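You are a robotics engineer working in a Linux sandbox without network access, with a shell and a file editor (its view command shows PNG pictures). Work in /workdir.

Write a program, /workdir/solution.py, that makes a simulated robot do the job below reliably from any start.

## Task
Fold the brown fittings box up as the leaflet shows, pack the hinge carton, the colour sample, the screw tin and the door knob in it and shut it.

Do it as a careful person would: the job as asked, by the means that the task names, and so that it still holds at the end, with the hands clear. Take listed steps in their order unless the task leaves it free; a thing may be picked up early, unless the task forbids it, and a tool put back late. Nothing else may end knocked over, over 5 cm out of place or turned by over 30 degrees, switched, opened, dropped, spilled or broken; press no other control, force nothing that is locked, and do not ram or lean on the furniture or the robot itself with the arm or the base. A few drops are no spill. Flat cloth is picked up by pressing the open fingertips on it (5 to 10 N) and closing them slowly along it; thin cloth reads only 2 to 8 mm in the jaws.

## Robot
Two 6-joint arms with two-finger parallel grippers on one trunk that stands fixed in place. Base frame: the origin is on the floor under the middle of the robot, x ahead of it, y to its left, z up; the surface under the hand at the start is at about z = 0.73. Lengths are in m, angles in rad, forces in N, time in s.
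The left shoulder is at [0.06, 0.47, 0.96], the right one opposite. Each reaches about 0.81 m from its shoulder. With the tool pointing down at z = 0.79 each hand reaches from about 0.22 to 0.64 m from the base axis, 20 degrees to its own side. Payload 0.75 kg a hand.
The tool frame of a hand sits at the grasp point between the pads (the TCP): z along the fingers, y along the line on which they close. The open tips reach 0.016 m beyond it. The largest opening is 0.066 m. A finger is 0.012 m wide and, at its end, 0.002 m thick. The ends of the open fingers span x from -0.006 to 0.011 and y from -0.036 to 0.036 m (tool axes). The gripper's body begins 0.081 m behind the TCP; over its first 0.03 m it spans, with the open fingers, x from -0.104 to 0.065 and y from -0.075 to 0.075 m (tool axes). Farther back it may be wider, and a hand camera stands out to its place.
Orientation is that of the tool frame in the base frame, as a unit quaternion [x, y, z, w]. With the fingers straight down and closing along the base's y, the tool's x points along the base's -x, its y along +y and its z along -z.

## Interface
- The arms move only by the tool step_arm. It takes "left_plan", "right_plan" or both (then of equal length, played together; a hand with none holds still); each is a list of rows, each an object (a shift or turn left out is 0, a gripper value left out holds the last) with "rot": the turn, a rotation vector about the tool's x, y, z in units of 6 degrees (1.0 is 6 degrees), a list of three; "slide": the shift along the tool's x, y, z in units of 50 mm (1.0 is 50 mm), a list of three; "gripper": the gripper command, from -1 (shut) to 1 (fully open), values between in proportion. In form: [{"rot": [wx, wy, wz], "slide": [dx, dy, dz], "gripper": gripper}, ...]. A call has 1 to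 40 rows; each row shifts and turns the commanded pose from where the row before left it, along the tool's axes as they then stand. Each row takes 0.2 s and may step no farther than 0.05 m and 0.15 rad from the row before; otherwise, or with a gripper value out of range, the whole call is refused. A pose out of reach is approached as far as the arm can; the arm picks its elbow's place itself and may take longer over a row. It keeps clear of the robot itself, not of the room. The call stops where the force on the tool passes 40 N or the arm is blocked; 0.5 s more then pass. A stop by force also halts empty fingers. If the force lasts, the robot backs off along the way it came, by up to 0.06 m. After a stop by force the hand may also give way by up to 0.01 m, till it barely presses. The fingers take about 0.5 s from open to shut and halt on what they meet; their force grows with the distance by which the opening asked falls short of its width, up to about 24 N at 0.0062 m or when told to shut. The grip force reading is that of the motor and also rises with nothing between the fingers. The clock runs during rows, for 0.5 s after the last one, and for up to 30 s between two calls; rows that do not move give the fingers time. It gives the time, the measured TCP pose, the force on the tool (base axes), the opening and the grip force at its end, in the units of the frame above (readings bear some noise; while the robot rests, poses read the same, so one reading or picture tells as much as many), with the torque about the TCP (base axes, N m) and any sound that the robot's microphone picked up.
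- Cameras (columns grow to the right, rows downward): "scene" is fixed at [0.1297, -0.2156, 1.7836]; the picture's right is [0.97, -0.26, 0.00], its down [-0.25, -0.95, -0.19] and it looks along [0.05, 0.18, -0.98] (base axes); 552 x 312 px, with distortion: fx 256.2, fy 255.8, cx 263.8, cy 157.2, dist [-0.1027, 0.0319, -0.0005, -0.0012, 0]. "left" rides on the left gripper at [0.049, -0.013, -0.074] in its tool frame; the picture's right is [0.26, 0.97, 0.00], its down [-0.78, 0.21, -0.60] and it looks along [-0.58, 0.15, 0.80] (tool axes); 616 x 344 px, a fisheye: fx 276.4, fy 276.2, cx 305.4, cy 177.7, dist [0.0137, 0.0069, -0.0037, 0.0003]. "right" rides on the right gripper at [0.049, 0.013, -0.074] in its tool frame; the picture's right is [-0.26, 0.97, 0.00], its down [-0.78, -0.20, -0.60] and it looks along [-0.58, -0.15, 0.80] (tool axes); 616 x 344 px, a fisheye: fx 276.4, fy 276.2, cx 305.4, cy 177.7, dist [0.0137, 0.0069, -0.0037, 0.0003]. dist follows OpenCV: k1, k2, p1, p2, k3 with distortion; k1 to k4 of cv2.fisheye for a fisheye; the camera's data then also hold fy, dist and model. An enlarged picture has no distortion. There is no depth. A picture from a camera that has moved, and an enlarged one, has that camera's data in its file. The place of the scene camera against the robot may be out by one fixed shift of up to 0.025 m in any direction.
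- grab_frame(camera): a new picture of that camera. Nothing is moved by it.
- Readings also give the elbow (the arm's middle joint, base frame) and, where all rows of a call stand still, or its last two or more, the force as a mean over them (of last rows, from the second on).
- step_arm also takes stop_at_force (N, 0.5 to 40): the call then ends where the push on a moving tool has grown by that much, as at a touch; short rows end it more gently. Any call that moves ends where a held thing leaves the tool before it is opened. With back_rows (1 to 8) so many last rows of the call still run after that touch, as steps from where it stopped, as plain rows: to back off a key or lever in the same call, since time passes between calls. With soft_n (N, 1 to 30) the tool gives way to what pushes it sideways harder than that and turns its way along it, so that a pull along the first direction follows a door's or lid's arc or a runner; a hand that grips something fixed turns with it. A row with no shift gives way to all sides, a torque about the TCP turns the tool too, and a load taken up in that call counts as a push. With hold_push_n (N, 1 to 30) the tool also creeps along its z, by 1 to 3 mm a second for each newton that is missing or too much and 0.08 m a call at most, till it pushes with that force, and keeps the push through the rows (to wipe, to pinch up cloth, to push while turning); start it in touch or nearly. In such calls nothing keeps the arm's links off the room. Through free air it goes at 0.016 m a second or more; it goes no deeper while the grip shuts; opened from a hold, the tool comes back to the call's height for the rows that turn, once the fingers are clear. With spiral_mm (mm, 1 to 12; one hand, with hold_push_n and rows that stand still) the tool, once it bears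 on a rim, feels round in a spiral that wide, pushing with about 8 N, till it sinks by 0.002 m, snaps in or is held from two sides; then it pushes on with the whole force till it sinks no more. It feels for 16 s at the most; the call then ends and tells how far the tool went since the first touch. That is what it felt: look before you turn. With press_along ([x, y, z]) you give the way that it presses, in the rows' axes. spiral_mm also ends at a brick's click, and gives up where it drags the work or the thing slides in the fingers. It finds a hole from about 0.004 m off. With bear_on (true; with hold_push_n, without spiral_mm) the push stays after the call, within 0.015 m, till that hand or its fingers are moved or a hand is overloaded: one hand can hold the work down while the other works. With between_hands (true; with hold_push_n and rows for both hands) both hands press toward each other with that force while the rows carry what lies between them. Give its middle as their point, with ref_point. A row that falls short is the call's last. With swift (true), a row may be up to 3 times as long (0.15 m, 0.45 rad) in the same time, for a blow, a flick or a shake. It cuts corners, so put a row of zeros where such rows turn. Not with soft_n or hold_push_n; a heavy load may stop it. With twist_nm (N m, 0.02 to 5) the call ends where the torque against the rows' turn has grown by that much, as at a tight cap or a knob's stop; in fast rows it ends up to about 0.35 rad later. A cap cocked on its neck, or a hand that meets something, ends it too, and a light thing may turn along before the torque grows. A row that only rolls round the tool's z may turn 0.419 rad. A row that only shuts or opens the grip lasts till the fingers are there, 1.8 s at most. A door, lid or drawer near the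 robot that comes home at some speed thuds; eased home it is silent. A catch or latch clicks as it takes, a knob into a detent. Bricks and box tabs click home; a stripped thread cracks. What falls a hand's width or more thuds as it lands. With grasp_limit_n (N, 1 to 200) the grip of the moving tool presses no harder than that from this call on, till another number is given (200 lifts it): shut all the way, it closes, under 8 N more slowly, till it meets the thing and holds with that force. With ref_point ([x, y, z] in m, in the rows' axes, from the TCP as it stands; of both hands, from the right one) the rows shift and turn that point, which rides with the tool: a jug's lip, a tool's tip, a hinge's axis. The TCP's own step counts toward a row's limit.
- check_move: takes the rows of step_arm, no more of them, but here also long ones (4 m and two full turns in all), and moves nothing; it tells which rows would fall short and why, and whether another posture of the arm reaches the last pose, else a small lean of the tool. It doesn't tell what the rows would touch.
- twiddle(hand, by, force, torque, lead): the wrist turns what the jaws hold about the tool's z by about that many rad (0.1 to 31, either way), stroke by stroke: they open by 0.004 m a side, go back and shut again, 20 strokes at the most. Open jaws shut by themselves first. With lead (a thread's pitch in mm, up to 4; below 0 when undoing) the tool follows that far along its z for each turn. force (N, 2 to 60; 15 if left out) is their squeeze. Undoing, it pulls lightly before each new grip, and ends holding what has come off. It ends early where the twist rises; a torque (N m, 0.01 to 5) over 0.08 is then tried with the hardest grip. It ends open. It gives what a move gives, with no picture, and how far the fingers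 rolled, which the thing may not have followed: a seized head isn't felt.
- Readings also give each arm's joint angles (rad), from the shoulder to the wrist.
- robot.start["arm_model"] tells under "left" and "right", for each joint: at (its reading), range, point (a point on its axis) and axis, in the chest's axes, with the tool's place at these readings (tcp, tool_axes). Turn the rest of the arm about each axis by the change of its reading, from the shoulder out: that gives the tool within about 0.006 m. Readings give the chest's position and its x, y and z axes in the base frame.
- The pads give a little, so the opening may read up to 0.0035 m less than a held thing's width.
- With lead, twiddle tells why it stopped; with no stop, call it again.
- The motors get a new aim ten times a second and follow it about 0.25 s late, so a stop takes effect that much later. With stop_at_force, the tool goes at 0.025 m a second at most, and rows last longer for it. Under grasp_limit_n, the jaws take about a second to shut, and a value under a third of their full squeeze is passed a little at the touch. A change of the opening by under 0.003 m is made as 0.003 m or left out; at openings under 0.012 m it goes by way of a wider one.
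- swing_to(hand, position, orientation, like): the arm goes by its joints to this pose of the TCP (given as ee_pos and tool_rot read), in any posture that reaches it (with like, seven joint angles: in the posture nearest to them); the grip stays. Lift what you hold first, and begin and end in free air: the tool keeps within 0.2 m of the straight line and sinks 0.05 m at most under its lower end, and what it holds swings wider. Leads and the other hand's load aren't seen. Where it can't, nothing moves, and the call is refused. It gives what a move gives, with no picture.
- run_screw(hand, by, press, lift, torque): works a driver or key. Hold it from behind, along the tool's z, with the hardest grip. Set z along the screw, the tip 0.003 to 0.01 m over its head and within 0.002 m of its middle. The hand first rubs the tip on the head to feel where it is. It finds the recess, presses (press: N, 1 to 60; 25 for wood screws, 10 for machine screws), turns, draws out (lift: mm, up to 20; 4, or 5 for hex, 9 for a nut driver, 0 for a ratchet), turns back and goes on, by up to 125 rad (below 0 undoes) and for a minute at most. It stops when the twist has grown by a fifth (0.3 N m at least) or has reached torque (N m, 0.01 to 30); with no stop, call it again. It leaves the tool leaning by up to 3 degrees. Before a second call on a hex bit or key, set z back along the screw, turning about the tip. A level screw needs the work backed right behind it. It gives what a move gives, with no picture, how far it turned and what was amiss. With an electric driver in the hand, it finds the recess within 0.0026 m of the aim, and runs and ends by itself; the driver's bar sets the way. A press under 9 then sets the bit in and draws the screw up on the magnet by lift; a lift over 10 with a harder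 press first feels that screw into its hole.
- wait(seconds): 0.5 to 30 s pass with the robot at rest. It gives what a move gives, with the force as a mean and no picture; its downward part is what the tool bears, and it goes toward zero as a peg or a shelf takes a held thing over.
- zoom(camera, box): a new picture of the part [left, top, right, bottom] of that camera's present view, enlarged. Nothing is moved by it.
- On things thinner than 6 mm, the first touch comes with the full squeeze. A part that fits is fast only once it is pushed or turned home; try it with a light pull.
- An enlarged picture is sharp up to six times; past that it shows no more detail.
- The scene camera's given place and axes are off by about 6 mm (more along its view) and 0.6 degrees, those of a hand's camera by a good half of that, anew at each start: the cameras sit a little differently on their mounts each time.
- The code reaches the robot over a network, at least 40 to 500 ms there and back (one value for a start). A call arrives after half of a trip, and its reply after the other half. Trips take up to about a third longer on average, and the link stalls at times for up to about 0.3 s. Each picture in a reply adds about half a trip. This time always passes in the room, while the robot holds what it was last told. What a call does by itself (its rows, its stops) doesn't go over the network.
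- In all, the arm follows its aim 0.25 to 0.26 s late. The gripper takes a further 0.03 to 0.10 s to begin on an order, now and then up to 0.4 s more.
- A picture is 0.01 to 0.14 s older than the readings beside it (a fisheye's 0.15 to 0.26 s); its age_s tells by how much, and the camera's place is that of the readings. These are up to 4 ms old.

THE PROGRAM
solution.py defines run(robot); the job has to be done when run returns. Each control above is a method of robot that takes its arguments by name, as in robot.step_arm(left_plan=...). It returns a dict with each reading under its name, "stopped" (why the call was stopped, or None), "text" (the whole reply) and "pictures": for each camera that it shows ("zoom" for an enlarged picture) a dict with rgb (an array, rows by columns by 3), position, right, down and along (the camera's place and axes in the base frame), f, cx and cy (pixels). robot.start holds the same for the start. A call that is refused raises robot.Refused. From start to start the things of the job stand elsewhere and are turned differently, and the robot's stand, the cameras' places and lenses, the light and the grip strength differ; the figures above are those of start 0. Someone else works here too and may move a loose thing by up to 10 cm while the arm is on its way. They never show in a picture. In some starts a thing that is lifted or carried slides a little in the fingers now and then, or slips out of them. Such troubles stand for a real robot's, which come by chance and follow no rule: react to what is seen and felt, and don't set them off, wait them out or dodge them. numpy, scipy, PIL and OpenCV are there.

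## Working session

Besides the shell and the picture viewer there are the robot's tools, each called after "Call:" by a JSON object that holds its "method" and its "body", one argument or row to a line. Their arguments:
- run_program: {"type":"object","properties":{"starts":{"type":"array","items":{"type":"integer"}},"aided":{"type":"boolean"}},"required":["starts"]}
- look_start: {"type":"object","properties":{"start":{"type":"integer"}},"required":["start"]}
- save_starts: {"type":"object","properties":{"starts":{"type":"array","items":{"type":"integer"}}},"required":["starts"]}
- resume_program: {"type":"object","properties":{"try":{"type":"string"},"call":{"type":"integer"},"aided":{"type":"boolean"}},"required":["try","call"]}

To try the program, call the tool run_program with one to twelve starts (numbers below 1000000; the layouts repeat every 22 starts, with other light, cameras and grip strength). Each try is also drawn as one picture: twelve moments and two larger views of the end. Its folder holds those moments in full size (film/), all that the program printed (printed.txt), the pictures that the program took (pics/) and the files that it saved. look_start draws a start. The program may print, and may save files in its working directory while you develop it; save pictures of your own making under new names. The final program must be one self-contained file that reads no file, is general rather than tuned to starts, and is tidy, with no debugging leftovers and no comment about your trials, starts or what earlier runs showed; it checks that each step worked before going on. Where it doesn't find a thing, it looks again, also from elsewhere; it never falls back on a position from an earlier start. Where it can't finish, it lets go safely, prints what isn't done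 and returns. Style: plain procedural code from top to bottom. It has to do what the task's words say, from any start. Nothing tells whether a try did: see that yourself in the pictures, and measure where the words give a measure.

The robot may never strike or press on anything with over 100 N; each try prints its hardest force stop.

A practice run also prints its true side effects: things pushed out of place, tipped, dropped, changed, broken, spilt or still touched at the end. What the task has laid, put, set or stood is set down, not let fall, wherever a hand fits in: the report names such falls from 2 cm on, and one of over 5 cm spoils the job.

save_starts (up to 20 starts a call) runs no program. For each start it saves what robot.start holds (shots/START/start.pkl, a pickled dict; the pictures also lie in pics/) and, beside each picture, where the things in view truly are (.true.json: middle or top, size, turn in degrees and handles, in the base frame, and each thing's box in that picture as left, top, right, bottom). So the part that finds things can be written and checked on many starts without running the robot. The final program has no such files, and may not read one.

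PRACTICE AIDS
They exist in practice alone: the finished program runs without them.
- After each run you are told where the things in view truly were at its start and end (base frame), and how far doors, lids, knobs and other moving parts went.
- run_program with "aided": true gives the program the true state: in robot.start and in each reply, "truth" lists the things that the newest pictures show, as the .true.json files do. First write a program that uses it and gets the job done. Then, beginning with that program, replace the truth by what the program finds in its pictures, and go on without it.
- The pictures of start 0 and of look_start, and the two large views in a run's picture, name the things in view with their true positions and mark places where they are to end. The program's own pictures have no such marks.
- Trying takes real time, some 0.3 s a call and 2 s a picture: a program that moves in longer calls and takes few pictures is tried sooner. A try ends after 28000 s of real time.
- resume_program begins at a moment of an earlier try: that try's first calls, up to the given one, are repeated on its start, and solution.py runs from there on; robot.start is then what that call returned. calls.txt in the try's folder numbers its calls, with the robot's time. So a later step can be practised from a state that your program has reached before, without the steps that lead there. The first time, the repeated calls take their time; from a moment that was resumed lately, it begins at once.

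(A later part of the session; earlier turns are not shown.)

View /workdir/view/a.png

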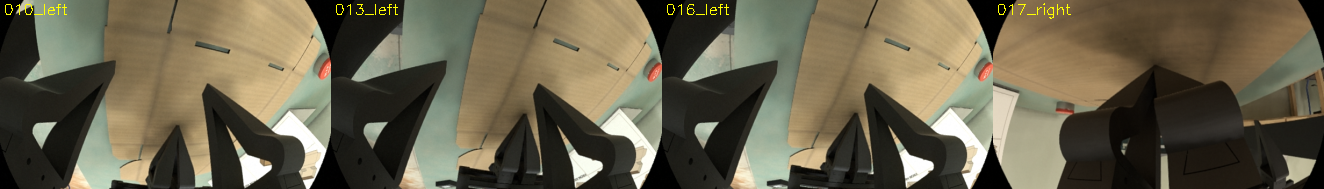

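```bash
cd /workdir; ls; ls dev runs; cat dev/lib1.py; cat dev/kin.py
```

```text
dev
m.py
mk.sh
pics
runs
shots
solution.py
start0
tools.py
view
dev:
005_start17.pkl
005_start9.pkl
an1.py
an2.py
an3.py
an4.py
e1.py
e2.py
e3.py
e4.py
kin.py
lib0.py
lib1.py
vis0.py

runs:
003_start1
004_start9
005_start17
005_start9
006_start9
007_start9
008_start9
009_start9
010_start9
011_start9
012_start9
import numpy as np, pickle, cv2
from scipy.spatial.transform import Rotation as Rot
np.set_printoptions(precision=4,suppress=True,linewidth=200)
HANDS=('left','right'); S={}
LOG=open('log.txt','w')
def log(*a): print(*a,file=LOG); LOG.flush()
def unit(v): v=np.array(v,float); return v/np.linalg.norm(v)
def turn(axis,deg): return Rot.from_rotvec(unit(axis)*np.radians(deg)).as_matrix()
def frame(z,x):
    z=unit(z); x=unit(np.array(x,float)-np.dot(x,z)*z); return np.column_stack([x,np.cross(z,x),z])
def angle(R0,R1): return np.linalg.norm(Rot.from_matrix(R0.T@R1).as_rotvec())
#KIN
def friction(h,q):
    ax,pt,p,R=chain(h,q); r=lambda c:np.hypot(*(c-pt[0])[:2])
    g=9.8*(0.4*r(pt[2])+0.3*(r(pt[2])+r(pt[4]))+0.3*r(pt[4])+0.45*r(p-R[:,2]*0.095))
    return np.array([2.5,3+1.85*g,8.0,3.5,4.5,3.0])/1000
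def pose(h): return fk(h,joints(h)+S['off'][h])
def begin(robot,off,cmd=None):
    S.update(robot=robot,last=robot.start,off=off,n=0,grip={h:robot.start[h+'_grip_width'] for h in HANDS})
    S['cmd']=cmd or {h:fk(h,joints(h)) for h in HANDS}
    S['q']={h:joints(h)+off[h] for h in HANDS}; S['dir']={h:np.zeros(6) for h in HANDS}
def aim(h): return fk(h,S['q'][h])
def densify(start,way,v,w):
    out=[]; p0,R0=start
    for p1,R1 in way:
        p1=np.array(p1,float); n=max(1,int(np.ceil(max(np.linalg.norm(p1-p0)/v,angle(R0,R1)/w))))
        rv=Rot.from_matrix(R0.T@R1).as_rotvec()
        out+=[(p0+(p1-p0)*i/n,R0@Rot.from_rotvec(rv*i/n).as_matrix()) for i in range(1,n+1)]
        p0,R0=p1,R1
    return out
KP=np.array([85,230,220,40,120,20.])
def go(ways,v=0.025,w=0.1,grip={},still=0,press={},**kw):
    S.setdefault('press',{}).update(press)
    P={h:densify(aim(h),way,v,w) for h,way in ways.items()}
    for h in list(grip)+list(press): P.setdefault(h,[aim(h)])
    n=max(len(p) for p in P.values())+still
    for h in P: P[h]+=[P[h][-1]]*(n-len(P[h]))
    for i in range(0,n,40):
        plans={}
        for h in P:
            p,R=S['cmd'][h]; rows=[]
            for pn,Rn in P[h][i:i+40]:
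                q=ik(h,pn,Rn,S['q'][h])
                if np.any(q<LIM[:,0]) or np.any(q>LIM[:,1]): log('LIMIT',h,q); raise RuntimeError('limit %s %s'%(h,q))
                d=S['dir'][h]=np.clip(S['dir'][h]+(q-S['q'][h])/0.003,-1,1); S['q'][h]=q
                ax,pt,pp,RR=chain(h,q); Fp=S['A']@np.array(S['press'].get(h,(0,0,0)),float)
                if abs(q[4])<0.15 and not S.get('warned'): log('   near singular',h,q); S['warned']=1
                pn,Rn=fk(h,q-S['off'][h]+d*friction(h,q)+np.cross(ax,pp+RR[:,2]*0.016-pt)@Fp/KP)
                row={'slide':[float(a) for a in R.T@(pn-p)/0.05],'rot':[float(a) for a in Rot.from_matrix(R.T@Rn).as_rotvec()/np.radians(6)]}
                if h in grip: row['gripper']=float(np.clip(grip[h]/0.033-1,-1,1))
                rows.append(row); p,R=pn,Rn
            plans[h+'_plan']=rows; S['cmd'][h]=(p,R)
        r=S['robot'].step_arm(**plans,**kw); S['last']=r; S['n']+=1
        extra=[l for l in r['text'].split('\n') if not l.startswith(('left','right','chest','time_s','stops so far'))]
        if extra: log('   !!',extra)
        if r['stopped']:
            log('STOPPED',r['stopped'])
            for h in P: S['cmd'][h]=fk(h,joints(h)); S['q'][h]=joints(h)+S['off'][h]
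            return r
    return r
def set_box(c,yaw):
    ey=np.array([-np.sin(np.radians(yaw)),np.cos(np.radians(yaw)),0]); v=-ey; u=np.cross(v,[0,0,1]); u*=np.sign(u[0])
    S['O']=np.array([c[0],c[1],0.73]); S['A']=np.column_stack([u,v,[0,0,1]])
def W(p): return S['O']+S['A']@np.array(p,float)/1000
def B(p): return S['A'].T@(p-S['O'])*1000
def ori(z,x): return frame(S['A']@np.array(z,float),S['A']@np.array(x,float))
def lean(tu,tv): return unit([np.tan(np.radians(tu)),np.tan(np.radians(tv)),-1])
def at(p,R,ref=(0,0,0.016)): return W(p)-R@np.array(ref),R
def finger(R,toward,w=0.066): return np.array([0,np.sign(R[:,1]@(S['A']@np.array(toward,float)))*w/2,0.016])
def rep(tag,h,ref=(0,0,0.016)):
    p,R=pose(h); c=aim(h); ref=np.array(ref)
    log(tag,h[0],'tip',B(p+R@ref).round(1),'err',(S['A'].T@(p+R@ref-c[0]-c[1]@ref)*1000).round(1),'rot',np.degrees(S['A'].T@Rot.from_matrix(R@c[1].T).as_rotvec()).round(1),'F',(S['A'].T@S['last'][h+'_wrist_force']).round(1),'w',S['last'][h+'_grip_width'])
def project(c,P):
    d=np.asarray(P,float)-c['position']; x,y,z=d@c['right'],d@c['down'],d@c['along']
    return np.stack([c['cx']+c['f']*x/z,c['cy']+c['f']*y/z],-1)
def things(r): return {t['name'].replace('brown fittings box','').strip() or 'box':t for t in r.get('truth',[])}
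def look(tag,cams=('left','right'),P=None,half=0.25):
    T={}; rb=S['robot']
    for cam in cams:
        if cam=='zoom':
            if 'scene' not in S: S['scene']=rb.grab_frame(camera='scene')['pictures']['scene']; S['n']+=1
            c=S['scene']; X=W(P or (0,0,0)); u,v=project(c,X); w=half*c['f']/((X-c['position'])@c['along'])
            r=rb.zoom(camera='scene',box=[max(0,u-w),max(0,v-w*0.57),min(552,u+w),min(312,v+w*0.57)])
        else: r=rb.grab_frame(camera=cam)
        S['n']+=1; T.update(things(r))
    b=T.get('box',{})
    log('#%d'%S['n'],tag,'box',b.get('centre'),b.get('yaw'),b.get('tilt'),{''.join(w[0] for w in n.split()) if ' ' in n else n:t['now'] for n,t in sorted(T.items()) if 'now' in t and abs(t['now'])>0.4})
    return T
OFF9={'left':np.radians([0.29,0.08,-0.05,-0.78,0.07,0.11]),'right':np.radians([-0.35,-0.1,-0.28,1.87,-0.91,-1.05])}
SIDE={'left':1.0,'right':-1.0}
UPPER,BEND,FORE,HAND=0.30594,0.19611,0.30,0.2
LIM=np.array([[-3.05,3.05],[-1.815,1.22],[0.25,3.1],[-3.05,3.05],[-1.83,2.19],[-3.05,3.05]])
def rx(a): c,s=np.cos(a),np.sin(a); return np.array([[1,0,0],[0,c,-s],[0,s,c]])
def ry(a): c,s=np.cos(a),np.sin(a); return np.array([[c,0,s],[0,1,0],[-s,0,c]])
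def rz(a): c,s=np.cos(a),np.sin(a); return np.array([[c,-s,0],[s,c,0],[0,0,1]])
def shoulder(h): return np.array([0.06,0.47*SIDE[h],0.96])
def chain(h,q):
    s=-SIDE[h]; A=rz(s*q[0]); sh=shoulder(h)
    el=sh+A@ry(q[1]+BEND)[:,2]*UPPER; B=A@ry(q[1]+q[2]); wr=el+B[:,2]*FORE
    C=B@rz(s*q[3]); R=C@ry(q[4])@rz(s*q[5])
    return np.array([[0,0,s],A[:,1],A[:,1],s*B[:,2],C[:,1],s*R[:,2]]),np.array([sh,sh,el,wr,wr,wr]),wr+R[:,2]*HAND,R
def fk(h,q): return chain(h,q)[2:]
def ik(h,p,R,near):
    s=-SIDE[h]; d=p-R[:,2]*HAND-shoulder(h); L=np.linalg.norm(d); r=np.hypot(d[0],d[1])
    c=(L*L-UPPER**2-FORE**2)/(2*UPPER*FORE); e=np.arccos(np.clip(c,-1,1))
    q0=s*np.arctan2(d[1],d[0]); q1=np.arctan2(r,d[2])-np.arctan2(FORE*np.sin(e),UPPER+FORE*np.cos(e))-BEND; q2=e+BEND
    M=(rz(s*q0)@ry(q1+q2)).T@R; best=None
    for f in (1,-1):
        q=np.array([q0,q1,q2,s*np.arctan2(f*M[1,2],f*M[0,2]),f*np.arccos(np.clip(M[2,2],-1,1)),s*np.arctan2(f*M[2,1],-f*M[2,0])])
        q=near+(q-near+np.pi)%(2*np.pi)-np.pi
        if best is None or np.abs(q-near).sum()<np.abs(best-near).sum(): best=q
    return best
def joints(h,r=None): return np.array((r or S['last'])[h+'_joint angles'])[[0,1,3,4,5,6]]
```

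```bash
cd /workdir; cat dev/e3.py; cat mk.sh; cat m.py; cat tools.py; cat dev/vis0.py
```

```text
def run(robot):
    begin(robot,OFF9); b=things(robot.start)['box']; set_box(b['centre'],b['yaw'])
    F,H='left','right'
    RH=ori(lean(10,40),(0,-1,0)); RF=ori(lean(10,-8),(0,1,0)); f=finger(RF,(-1,0,0))
    go({H:[at((-50,-20,100),RH),at((-50,-20,18),RH)],F:[at((-147,50,100),RF,f),at((-147,50,15),RF,f)]},grip={H:0})
    go({H:[at((-50,-20,9),RH)]},v=0.004); rep('hold',H)
    go({},press={H:(0,0,-15)},still=2); rep('hold',H)
    b=look('held',('left',))['box']; set_box(b['centre'],b['yaw'])
    go({F:[at((-147,50,2.5),RF,f)]},v=0.003); rep('down',F,f)
    go({F:[at((-143,50,3.5),RF,f)]},v=0.002,press={F:(8,0,-3)},still=3); rep('side',F,f)
    arc=lambda a,r=50:(-91.5-r*np.cos(np.radians(a)),50,3.5+r*np.sin(np.radians(a)))
    go({F:[at(arc(a),RF,f) for a in range(4,41,4)]},v=0.004); rep('up',F,f); look('up',('left',))
    go({F:[at(np.add(arc(40),(-30,0,5)),RF,f)]},press={F:(0,0,0)},v=0.005); rep('back',F,f); look('back',('left',))
    S['last']=robot.wait(seconds=10); look('end',('left','right'))
#!/bin/bash
cd /workdir; python3 - "$1" <<'P'
import sys
open('solution.py','w').write(open('dev/lib1.py').read().replace('#KIN',open('dev/kin.py').read())+open(sys.argv[1]).read())
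P
import sys,glob,os
from tools import *
run=sorted(glob.glob('runs/*'))[-1] if not os.path.isdir('runs/'+sys.argv[1]) else 'runs/'+sys.argv[1]
a=[x for x in sys.argv[1:] if not os.path.isdir('runs/'+x)]
f=sorted(glob.glob(run+'/pics/*.png'),key=lambda s:int(os.path.basename(s).split('_')[0])); f=[x for x in f if not os.path.basename(x).startswith('000')]
f=eval('f['+a[0]+']'); cols=int(a[1]) if len(a)>1 else 3; fx=float(a[2]) if len(a)>2 else 0.9
mont(f,'view/a.png',cols,fx); print(run,len(f))
import cv2, json, numpy as np
def load(f):
    c=json.load(open(f[:-4]+'.json'))
    for k in ('position','right','down','along','dist'):
        if k in c: c[k]=np.array(c[k],float)
    c['rgb']=cv2.imread(f)[:,:,::-1].copy(); return c
def project(c,P):
    d=np.asarray(P,float)-c['position']; x,y,z=d@c['right'],d@c['down'],d@c['along']
    if c.get('model')=='fisheye':
        r=np.hypot(x,y)+1e-12; t=np.arctan2(r,z); k=c['dist']
        td=t*(1+k[0]*t**2+k[1]*t**4+k[2]*t**6+k[3]*t**8); a,b=x*td/r,y*td/r
    else:
        a,b=x/z,y/z
        if 'dist' in c:
            k1,k2,p1,p2,k3=c['dist']; r2=a*a+b*b; s=1+k1*r2+k2*r2**2+k3*r2**3
            a,b=a*s+2*p1*a*b+p2*(r2+2*a*a), b*s+p1*(r2+2*b*b)+2*p2*a*b
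    return np.stack([c['cx']+c['f']*a,c['cy']+c.get('fy',c['f'])*b],-1)
def rect(c,o,ex,ey,xr,yr,s=0.0005,grid=0.01):
    xs=np.arange(xr[0],xr[1],s); ys=np.arange(yr[0],yr[1],s); X,Y=np.meshgrid(xs,ys)
    uv=project(c,np.array(o)+X[...,None]*np.array(ex)+Y[...,None]*np.array(ey)).astype(np.float32)
    im=cv2.remap(c['rgb'],uv[...,0],uv[...,1],cv2.INTER_CUBIC)[:,:,::-1].copy()
    if grid:
        o2=im.copy()
        for x in np.arange(np.ceil(xr[0]/grid),xr[1]/grid):
            u=int(round((x*grid-xr[0])/s)); cv2.line(o2,(u,0),(u,len(ys)),(255,255,0) if x%5==0 else (255,255,255),1)
            if x%2==0: cv2.putText(im,str(int(round(x*grid*1000))),(u-10,12),0,0.4,(0,255,255),1)
        for y in np.arange(np.ceil(yr[0]/grid),yr[1]/grid):
            v=int(round((y*grid-yr[0])/s)); cv2.line(o2,(0,v),(len(xs),v),(255,255,0) if y%5==0 else (255,255,255),1)
            if y%2==0: cv2.putText(im,str(int(round(y*grid*1000))),(0,v+4),0,0.4,(0,255,255),1)
        im=cv2.addWeighted(im,0.75,o2,0.25,0)
    return im
def mont(files,out,cols=2,fx=1.0):
    ims=[]
    for f in files:
        im=cv2.resize(cv2.imread(f),(int(552*fx),int(315*fx)),interpolation=cv2.INTER_AREA if fx<1 else cv2.INTER_CUBIC)
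        cv2.putText(im,f.split('/')[-1][:-4],(3,14),0,0.5,(0,255,255),1); ims.append(im)
    while len(ims)%cols: ims.append(ims[0]*0)
    cv2.imwrite(out,np.vstack([np.hstack(ims[i:i+cols]) for i in range(0,len(ims),cols)]))
import numpy as np, cv2
from scipy.spatial.transform import Rotation as Rot
from tools import project
HALF=np.array([(0,-193.5),(34,-193.5),(35,-196.5),(65,-196.5),(66,-193.5),(86,-193.5),(89,-144.4),(89,-138.5),(94.5,-138.5),(94.5,-143.5),(130.5,-143.5),(140.5,-125),(140.5,-83.3),(142.5,-83.3),(142.5,83.3),(140.5,83.3),(140.5,122),(130.5,140.5),(94.5,140.5),(94.5,137.6),(87,137.6),(87,143.5),(100,148),(112,161),(122,176),(129.5,190),(129.5,276),(87,293),(87,300.6),(82,300.6),(70.5,342),(0,342)])/1000
OUT=np.vstack([HALF[:-1],(HALF*[-1,1])[::-1][:-1]])
def samples(step=0.004):
    P,N=[],[]
    for a,b in zip(OUT,np.roll(OUT,-1,0)):
        L=np.linalg.norm(b-a)
        if L<0.012: continue
        n=max(1,int((L-0.006)/step)); d=(b-a)/L
        for t in np.linspace(0.003,L-0.003,n+1): P.append(a+d*t); N.append([d[1],-d[0]])
    return np.c_[np.array(P),np.full(len(P),0.0026)],np.c_[np.array(N),np.zeros(len(P))]
SP,SN=samples()
def chroma(rgb):
    f=cv2.GaussianBlur(rgb.astype(np.float32),(0,0),0.7)
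    return (f[...,0]-f[...,1])/(f[...,0]+f[...,1]+10), f.mean(2)
def camR(c):
    R=np.column_stack([c['right'],c['down'],c['along']]); U,_,V=np.linalg.svd(R); return U@V
def with_pose(c,p,R):
    c=dict(c); c['position']=p; c['right'],c['down'],c['along']=R.T; return c
def fit(c,o,Rb,ranges=(30,20,12,8,5,3,3,3),prior=1.0):
    ch,lum=chroma(c['rgb']); H,W=ch.shape
    P=SP@Rb.T+o; N=SN@Rb.T; p0,R0=c['position'].copy(),camR(c); x=np.zeros(6)
    cam=lambda x: with_pose(c,p0+x[:3],Rot.from_rotvec(x[3:]).as_matrix()@R0)
    dark=np.percentile(lum,75)*0.55
    for rg in ranges:
        cc=cam(x); 
        Pz=P.copy(); Pz[:,2]-=0.0026*(((cc['position']-P)*N).sum(1)>0)
        uv=project(cc,Pz); T=np.cross([0,0,1],N); t=project(cc,Pz+0.001*T)-uv; n=np.c_[t[:,1],-t[:,0]]; n/=np.linalg.norm(n,axis=1)[:,None]
        n*=np.sign(((project(cc,Pz+0.001*N)-uv)*n).sum(1))[:,None]
        s=np.arange(-rg-3,rg+3.01,0.5); Q=(uv[:,None]+s[None,:,None]*n[:,None]).astype(np.float32)
        pr=cv2.remap(ch,Q[...,0],Q[...,1],cv2.INTER_LINEAR); pl=cv2.remap(lum,Q[...,0],Q[...,1],cv2.INTER_LINEAR,borderValue=0)
        g=pr[:,:-8]-pr[:,8:]; ok=(cv2.erode(pl,np.ones((1,13)))[:,4:-4]>dark); g=g*ok; sm=s[4:-4]
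        i=np.clip(g.argmax(1),1,len(sm)-2); k=np.arange(len(i)); gm=g[k,i]
        den=g[k,i-1]-2*gm+g[k,i+1]; off=sm[i]+np.clip(0.25*(g[k,i-1]-g[k,i+1])/np.minimum(den,-1e-6),-0.5,0.5)
        good=(gm>0.045)&(((Pz-cc['position'])@cc['along'])>0.02)
        tgt=uv+off[:,None]*n
        for it in range(4):
            f=lambda x:((project(cam(x),Pz[good])-tgt[good])*n[good]).sum(1)
            r=f(x); J=np.column_stack([(f(x+e*1e-5)-r)/1e-5 for e in np.eye(6)])
            sc=max(0.5,rg/5); w=1/(1+(r/sc)**2)/sc**2
            Pr=np.diag([1/0.02**2]*3+[1/0.08**2]*3)*prior
            A=J.T@(J*w[:,None])+Pr; x=x-np.linalg.solve(A,J.T@(w*r)+Pr@x)
    r=f(x); return cam(x),x,dict(n=int((abs(r)<1).sum()),tot=int(good.sum()),rms=float(np.sqrt(np.mean(np.minimum(r**2,1)))),cov=np.linalg.inv(A),res=r,good=good,tgt=tgt)
def draw(c,o,Rb,fx=1.5):
    im=cv2.resize(c['rgb'][:,:,::-1],None,fx=fx,fy=fx)
    for u,v in project(c,SP@Rb.T+o): cv2.circle(im,(int((u+.5)*fx),int((v+.5)*fx)),1,(0,0,255),-1)
    return im
```

```bash
cd /workdir; ls start0/pics shots/9 shots/9/pics pics | head -50; ls runs/012_start9 runs/012_start9/*; cat runs/011_start9/log.txt; cat runs/012_start9/log.txt
```

```text
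pics:

shots/9:
pics
start.pkl

shots/9/pics:
000_left.json
000_left.png
000_left.true.json
000_right.json
000_right.png
000_right.true.json
000_scene.json
000_scene.png
000_scene.true.json

start0/pics:
000_left.json
000_left.png
000_right.json
000_right.png
000_scene.json
000_scene.png
runs/012_start9/calls.txt
runs/012_start9/film.png
runs/012_start9/log.txt
runs/012_start9/printed.txt
runs/012_start9/solution.py

runs/012_start9:
calls.txt
film
film.png
log.txt
pics
printed.txt
solution.py

runs/012_start9/film:
00_0s.png
01_0s.png
02_5s.png
03_5s.png
04_12s.png
05_12s.png
06_17s.png
07_17s.png
08_28s.png
09_28s.png
10_28s.png
11_28s.png

runs/012_start9/pics:
000_left.json
000_left.png
000_right.json
000_right.png
000_scene.json
000_scene.png
005_left.json
005_left.png
010_left.json
010_left.png
013_left.json
013_left.png
016_left.json
016_left.png
017_right.json
017_right.png
hold r tip [-21.  -69.8   6.9] err [-1.   0.2 -2.1] rot [-0.3  0.1  0.1] F [-5.  -6.4  7.5] w 0.0
hold r tip [-19.9 -69.9   7.4] err [ 0.1  0.1 -1.6] rot [-0.1 -0.1  0.3] F [-3.  -4.2 22.7] w 0.0
#4 held box [0.455, 0.075, 0.731] -175.0 0 {}
down l tip [-145.7   52.     1.2] err [ 1.3  2.  -1.3] rot [ 0.3 -0.1 -0.1] F [-0.1 -1.   7.6] w 0.0659
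side l tip [-145.4   52.     1.2] err [ 1.6  2.  -1.3] rot [ 0.4 -0.3 -0.2] F [-4.2 -0.2 11.5] w 0.0659
in 3.0 l tip [-143.1   51.2    1.4] err [-0.1  1.2 -1.6] rot [ 0.6 -0.1 -0.5] F [-7.7  5.7  7.2] w 0.0659
in 3.5 l tip [-141.7   51.9    1.2] err [ 1.3  1.9 -2.3] rot [ 0.7 -0.1 -0.3] F [-6.5  4.7  3.6] w 0.0659
in 4.0 l tip [-141.    52.6    1.1] err [ 2.   2.6 -2.9] rot [ 0.8 -0.1 -0. ] F [-5.2  2.4 -0.7] w 0.0659
in 4.5 l tip [-139.7   53.2    1.5] err [ 3.3  3.2 -3. ] rot [0.8 0.  0.3] F [-4.5 -0.1 -2.9] w 0.0659
in 5.0 l tip [-139.8   53.2    1.5] err [ 3.2  3.2 -3.5] rot [ 0.8 -0.  -0.2] F [-1.6 -3.2 -4. ] w 0.0659
in 6.0 l tip [-139.3   53.5    1.9] err [ 3.7  3.5 -4.1] rot [ 0.8 -0.  -0.2] F [-1.5 -2.1 -4.3] w 0.0659
#13 in box [0.458, 0.075, 0.731] -176.0 0 {'rs': 1.0}
up 12 l tip [-137.8   54.     5.7] err [ 1.6  4.  -4.9] rot [1.1 0.2 0. ] F [-3.7 -0.5 -5.5] w 0.0659
#15 up box [0.459, 0.076, 0.732] -176.0 0 {'rs': 3.7}
up 20 l tip [-137.6   54.6   11.5] err [-0.   4.6 -6. ] rot [1.2 0.1 0.1] F [-2.4 -1.5 -6.4] w 0.0659
#17 up box [0.459, 0.075, 0.734] -176.0 2 {'bw': 1.9, 'lbe': 1.8, 'rbe': 1.5, 'rs': 5.6}
up 30 l tip [-123.7   58.8   21.5] err [10.2  8.8 -4. ] rot [ 0.9 -0.3  1.1] F [-0.1  1.  -3.8] w 0.0659
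#19 up box [0.46, 0.076, 0.731] -176.0 0 {'lbe': 1.1, 'rbe': 1.2}
up 40 l tip [-119.9   58.3   28.4] err [ 9.2  8.3 -4.4] rot [ 0.8 -0.4  0.9] F [-1.1 -0.1 -4.1] w 0.0659
#21 up box [0.46, 0.076, 0.731] -176.0 0 {'lbe': 1.1, 'rbe': 1.2}
up 50 l tip [-112.5   57.7   35.3] err [10.5  7.7 -3.8] rot [ 0.8 -0.4  0.9] F [-0.5  0.7 -4. ] w 0.0659
#23 up box [0.46, 0.076, 0.731] -176.0 0 {'lbe': 1.1, 'rbe': 1.1}
back l tip [-152.1   50.4   37.3] err [ 0.9  0.4 -1.8] rot [ 0.4  0.1 -0.1] F [ 3.4 -6.2 -3.3] w 0.0659
#25 back box [0.46, 0.076, 0.731] -176.0 0 {'lbe': 1.1, 'rbe': 1.1}
#27 end box [0.46, 0.076, 0.731] -176.0 0 {'lbe': 1.1, 'rbe': 1.1}
hold r tip [-48.6 -20.3   8. ] err [ 1.4 -0.3 -1. ] rot [-0.4 -0.2 -0. ] F [-4.1 -4.1  6. ] w 0.0
hold r tip [-47.6 -20.8   8.2] err [ 2.4 -0.8 -0.8] rot [-0.3 -0.3  0. ] F [-3.5 -6.8 26.9] w 0.0
#4 held box [0.456, 0.075, 0.731] -175.0 0 {}
down l tip [-146.2   52.8    1.6] err [ 0.8  2.8 -0.9] rot [ 0.3 -0.2 -0.1] F [-0.9  1.1  9.3] w 0.0659
side l tip [-142.3   52.8    1.8] err [ 0.7  2.8 -1.7] rot [ 0.7 -0.1 -0.6] F [-11.6   6.7   7.6] w 0.0659
up l tip [-127.    61.1   25.3] err [  2.8  11.1 -10.3] rot [ 2.3 -0.4 -3.1] F [ -5.3   1.4 -10. ] w 0.0659
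#8 up box [0.459, 0.074, 0.731] -176.0 0 {}
back l tip [-157.6   51.9   37.6] err [ 2.2  1.9 -3.1] rot [ 0.4 -0.4  0.2] F [ 3.4 -5.1 -2.3] w 0.0659
#10 back box [0.459, 0.074, 0.731] -176.0 0 {}
#12 end box [0.459, 0.074, 0.731] -176.0 0 {}
```

View /workdir/start0/pics/000_scene.png

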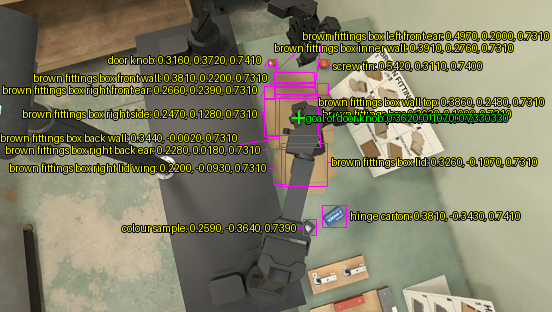

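```bash
cd /workdir; ls -la view; ls runs/003_start1/pics runs/004_start9/pics; cat shots/9/pics/000_scene.true.json | head -c 5000
```

```text
total 17928
drwxr-xr-x 2 agent agent    4096 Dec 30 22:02 .
drwxr-xr-x 8 agent agent    4096 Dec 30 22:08 ..
-rw-r--r-- 1 agent agent 1983137 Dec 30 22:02 005_start17.png
-rw-r--r-- 1 agent agent 1741076 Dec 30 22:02 005_start9.png
-rw-r--r-- 1 agent agent  340029 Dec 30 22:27 a.png
-rw-r--r-- 1 agent agent 1609821 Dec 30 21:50 b.png
-rw-r--r-- 1 agent agent 3132977 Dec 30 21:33 grid0.png
-rw-r--r-- 1 agent agent 3182548 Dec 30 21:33 grid1.png
-rw-r--r-- 1 agent agent 2844655 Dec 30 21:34 leaf.png
-rw-r--r-- 1 agent agent 1169587 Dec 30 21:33 s0_left.png
-rw-r--r-- 1 agent agent 1237985 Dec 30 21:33 s0_right.png
-rw-r--r-- 1 agent agent 1082531 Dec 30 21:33 s0_scene.png
runs/003_start1/pics:
000_left.json
000_left.png
000_right.json
000_right.png
000_scene.json
000_scene.png
001_zoom.json
001_zoom.png
002_zoom.json
002_zoom.png
003_zoom.json
003_zoom.png
004_zoom.json
004_zoom.png
005_zoom.json
005_zoom.png
006_zoom.json
006_zoom.png

runs/004_start9/pics:
000_left.json
000_left.png
000_right.json
000_right.png
000_scene.json
000_scene.png
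006_zoom.json
006_zoom.png
007_zoom.json
007_zoom.png
008_zoom.json
008_zoom.png
009_zoom.json
009_zoom.png
010_zoom.json
010_zoom.png
014_zoom.json
014_zoom.png
015_zoom.json
015_zoom.png
016_left.json
016_left.png
017_right.json
017_right.png
018_scene.json
018_scene.png
020_zoom.json
020_zoom.png
021_zoom.json
021_zoom.png
022_left.json
022_left.png
023_right.json
023_right.png
024_zoom.json
024_zoom.png
{"time_s": 0.0, "things": [{"name": "brown fittings box", "centre": [0.454, 0.073, 0.731], "size": [0.183, 0.173, 0.003], "yaw": -175.0, "tilt": 0, "foot_top_z": [0.73, 0.733], "box": [210, 107, 267, 164]}, {"name": "hinge carton", "centre": [0.514, -0.366, 0.741], "size": [0.082, 0.046, 0.023], "yaw": 147.0, "tilt": 0, "foot_top_z": [0.73, 0.753], "box": [374, 112, 395, 137]}, {"name": "brown fittings box inside", "top": [0.455, 0.072, 0.733], "size": [0.156, 0.136], "yaw": -175.0}, {"name": "colour sample", "centre": [0.332, -0.374, 0.739], "size": [0.066, 0.044, 0.018], "yaw": 44.0, "tilt": 0, "foot_top_z": [0.73, 0.748], "box": [369, 172, 396, 197]}, {"name": "screw tin", "centre": [0.626, 0.203, 0.74], "size": [0.043, 0.043, 0.021], "yaw": -38.0, "tilt": 0, "foot_top_z": [0.73, 0.751], "box": [195, 72, 210, 87]}, {"name": "door knob", "centre": [0.569, 0.41, 0.741], "size": [0.03, 0.03, 0.023], "yaw": 113.0, "tilt": 0, "foot_top_z": [0.73, 0.753], "box": [131, 87, 141, 97]}, {"name": "brown fittings box right front ear", "centre": [0.328, 0.175, 0.731], "handles": [[0.33, 0.198, 0.731]], "moves": "turns", "axis": [1.0, 0.09, 0.0], "pivot": [0.33, 0.146, 0.731], "now": -0.0, "shut_open": [90.0, 0.0], "box": [192, 165, 211, 181]}, {"name": "brown fittings box front wall", "centre": [0.444, 0.185, 0.731], "moves": "turns", "axis": [1.0, 0.09, 0.0], "pivot": [0.447,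 0.16, 0.731], "now": -0.0, "shut_open": [90.0, 0.0], "box": [193, 107, 211, 165]}, {"name": "brown fittings box wall top", "centre": [0.442, 0.214, 0.731], "moves": "turns", "axis": [1.0, 0.09, 0.0], "pivot": [0.442, 0.211, 0.731], "now": -0.0, "shut_open": [90.0, 0.0], "box": [192, 109, 195, 163]}, {"name": "brown fittings box inner wall", "centre": [0.439, 0.242, 0.731], "handles": [[0.438, 0.259, 0.731]], "moves": "turns", "axis": [1.0, 0.09, 0.0], "pivot": [0.441, 0.217, 0.731], "now": -0.0, "shut_open": [90.0, 0.0], "box": [175, 109, 193, 163]}, {"name": "brown fittings box right lid wing", "centre": [0.368, -0.158, 0.731], "handles": [[0.354, -0.171, 0.731]], "moves": "turns", "axis": [-0.09, 1.0, 0.0], "pivot": [0.387, -0.153, 0.731], "now": 0.0, "shut_open": [90.0, 0.0], "box": [286, 162, 334, 176]}, {"name": "brown fittings box right side", "centre": [0.338, 0.063, 0.731], "moves": "turns", "axis": [-0.09, 1.0, 0.0], "pivot": [0.363, 0.065, 0.731], "now": 0.0, "shut_open": [90.0, 0.0], "box": [210, 164, 267, 181]}, {"name": "brown fittings box lid", "centre": [0.474, -0.145, 0.731], "moves": "turns", "axis": [-1.0, -0.09, 0.0], "pivot": [0.467, -0.064, 0.731], "now": 0.0, "shut_open": [90.0, 0.0], "box": [283, 107, 337, 163]}, {"name": "brown fittings box right back ear", "centre": [0.348, -0.048, 0.731], "handles": [[0.354, -0.07, 0.731]], "moves": "turns", "axis": [-1.0, -0.09, 0.0], "pivot": [0.345, -0.02, 0.731], "now": 0.0, "shut_open": [90.0, 0.0], "box": [266, 164, 286, 180]}, {"name": "brown fittings box lid flap", "centre": [0.483, -0.247, 0.731], "handles": [[0.485, -0.261, 0.731]], "moves": "turns", "axis": [-1.0, -0.09, 0.0], "pivot": [0.481, -0.226, 0.731], "now": 0.0, "shut_open": [90.0, 0.0], "box": [336, 147, 347, 160]}, {"name": "brown fittings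 box back wall", "centre": [0.464, -0.038, 0.731], "moves": "turns", "axis": [-1.0, -0.09, 0.0], "pivot": [0.462, -0.013, 0.731], "now": -0.0, "shut_open": [90.0, 0.0], "box": [266, 107, 284, 164]}]}
```

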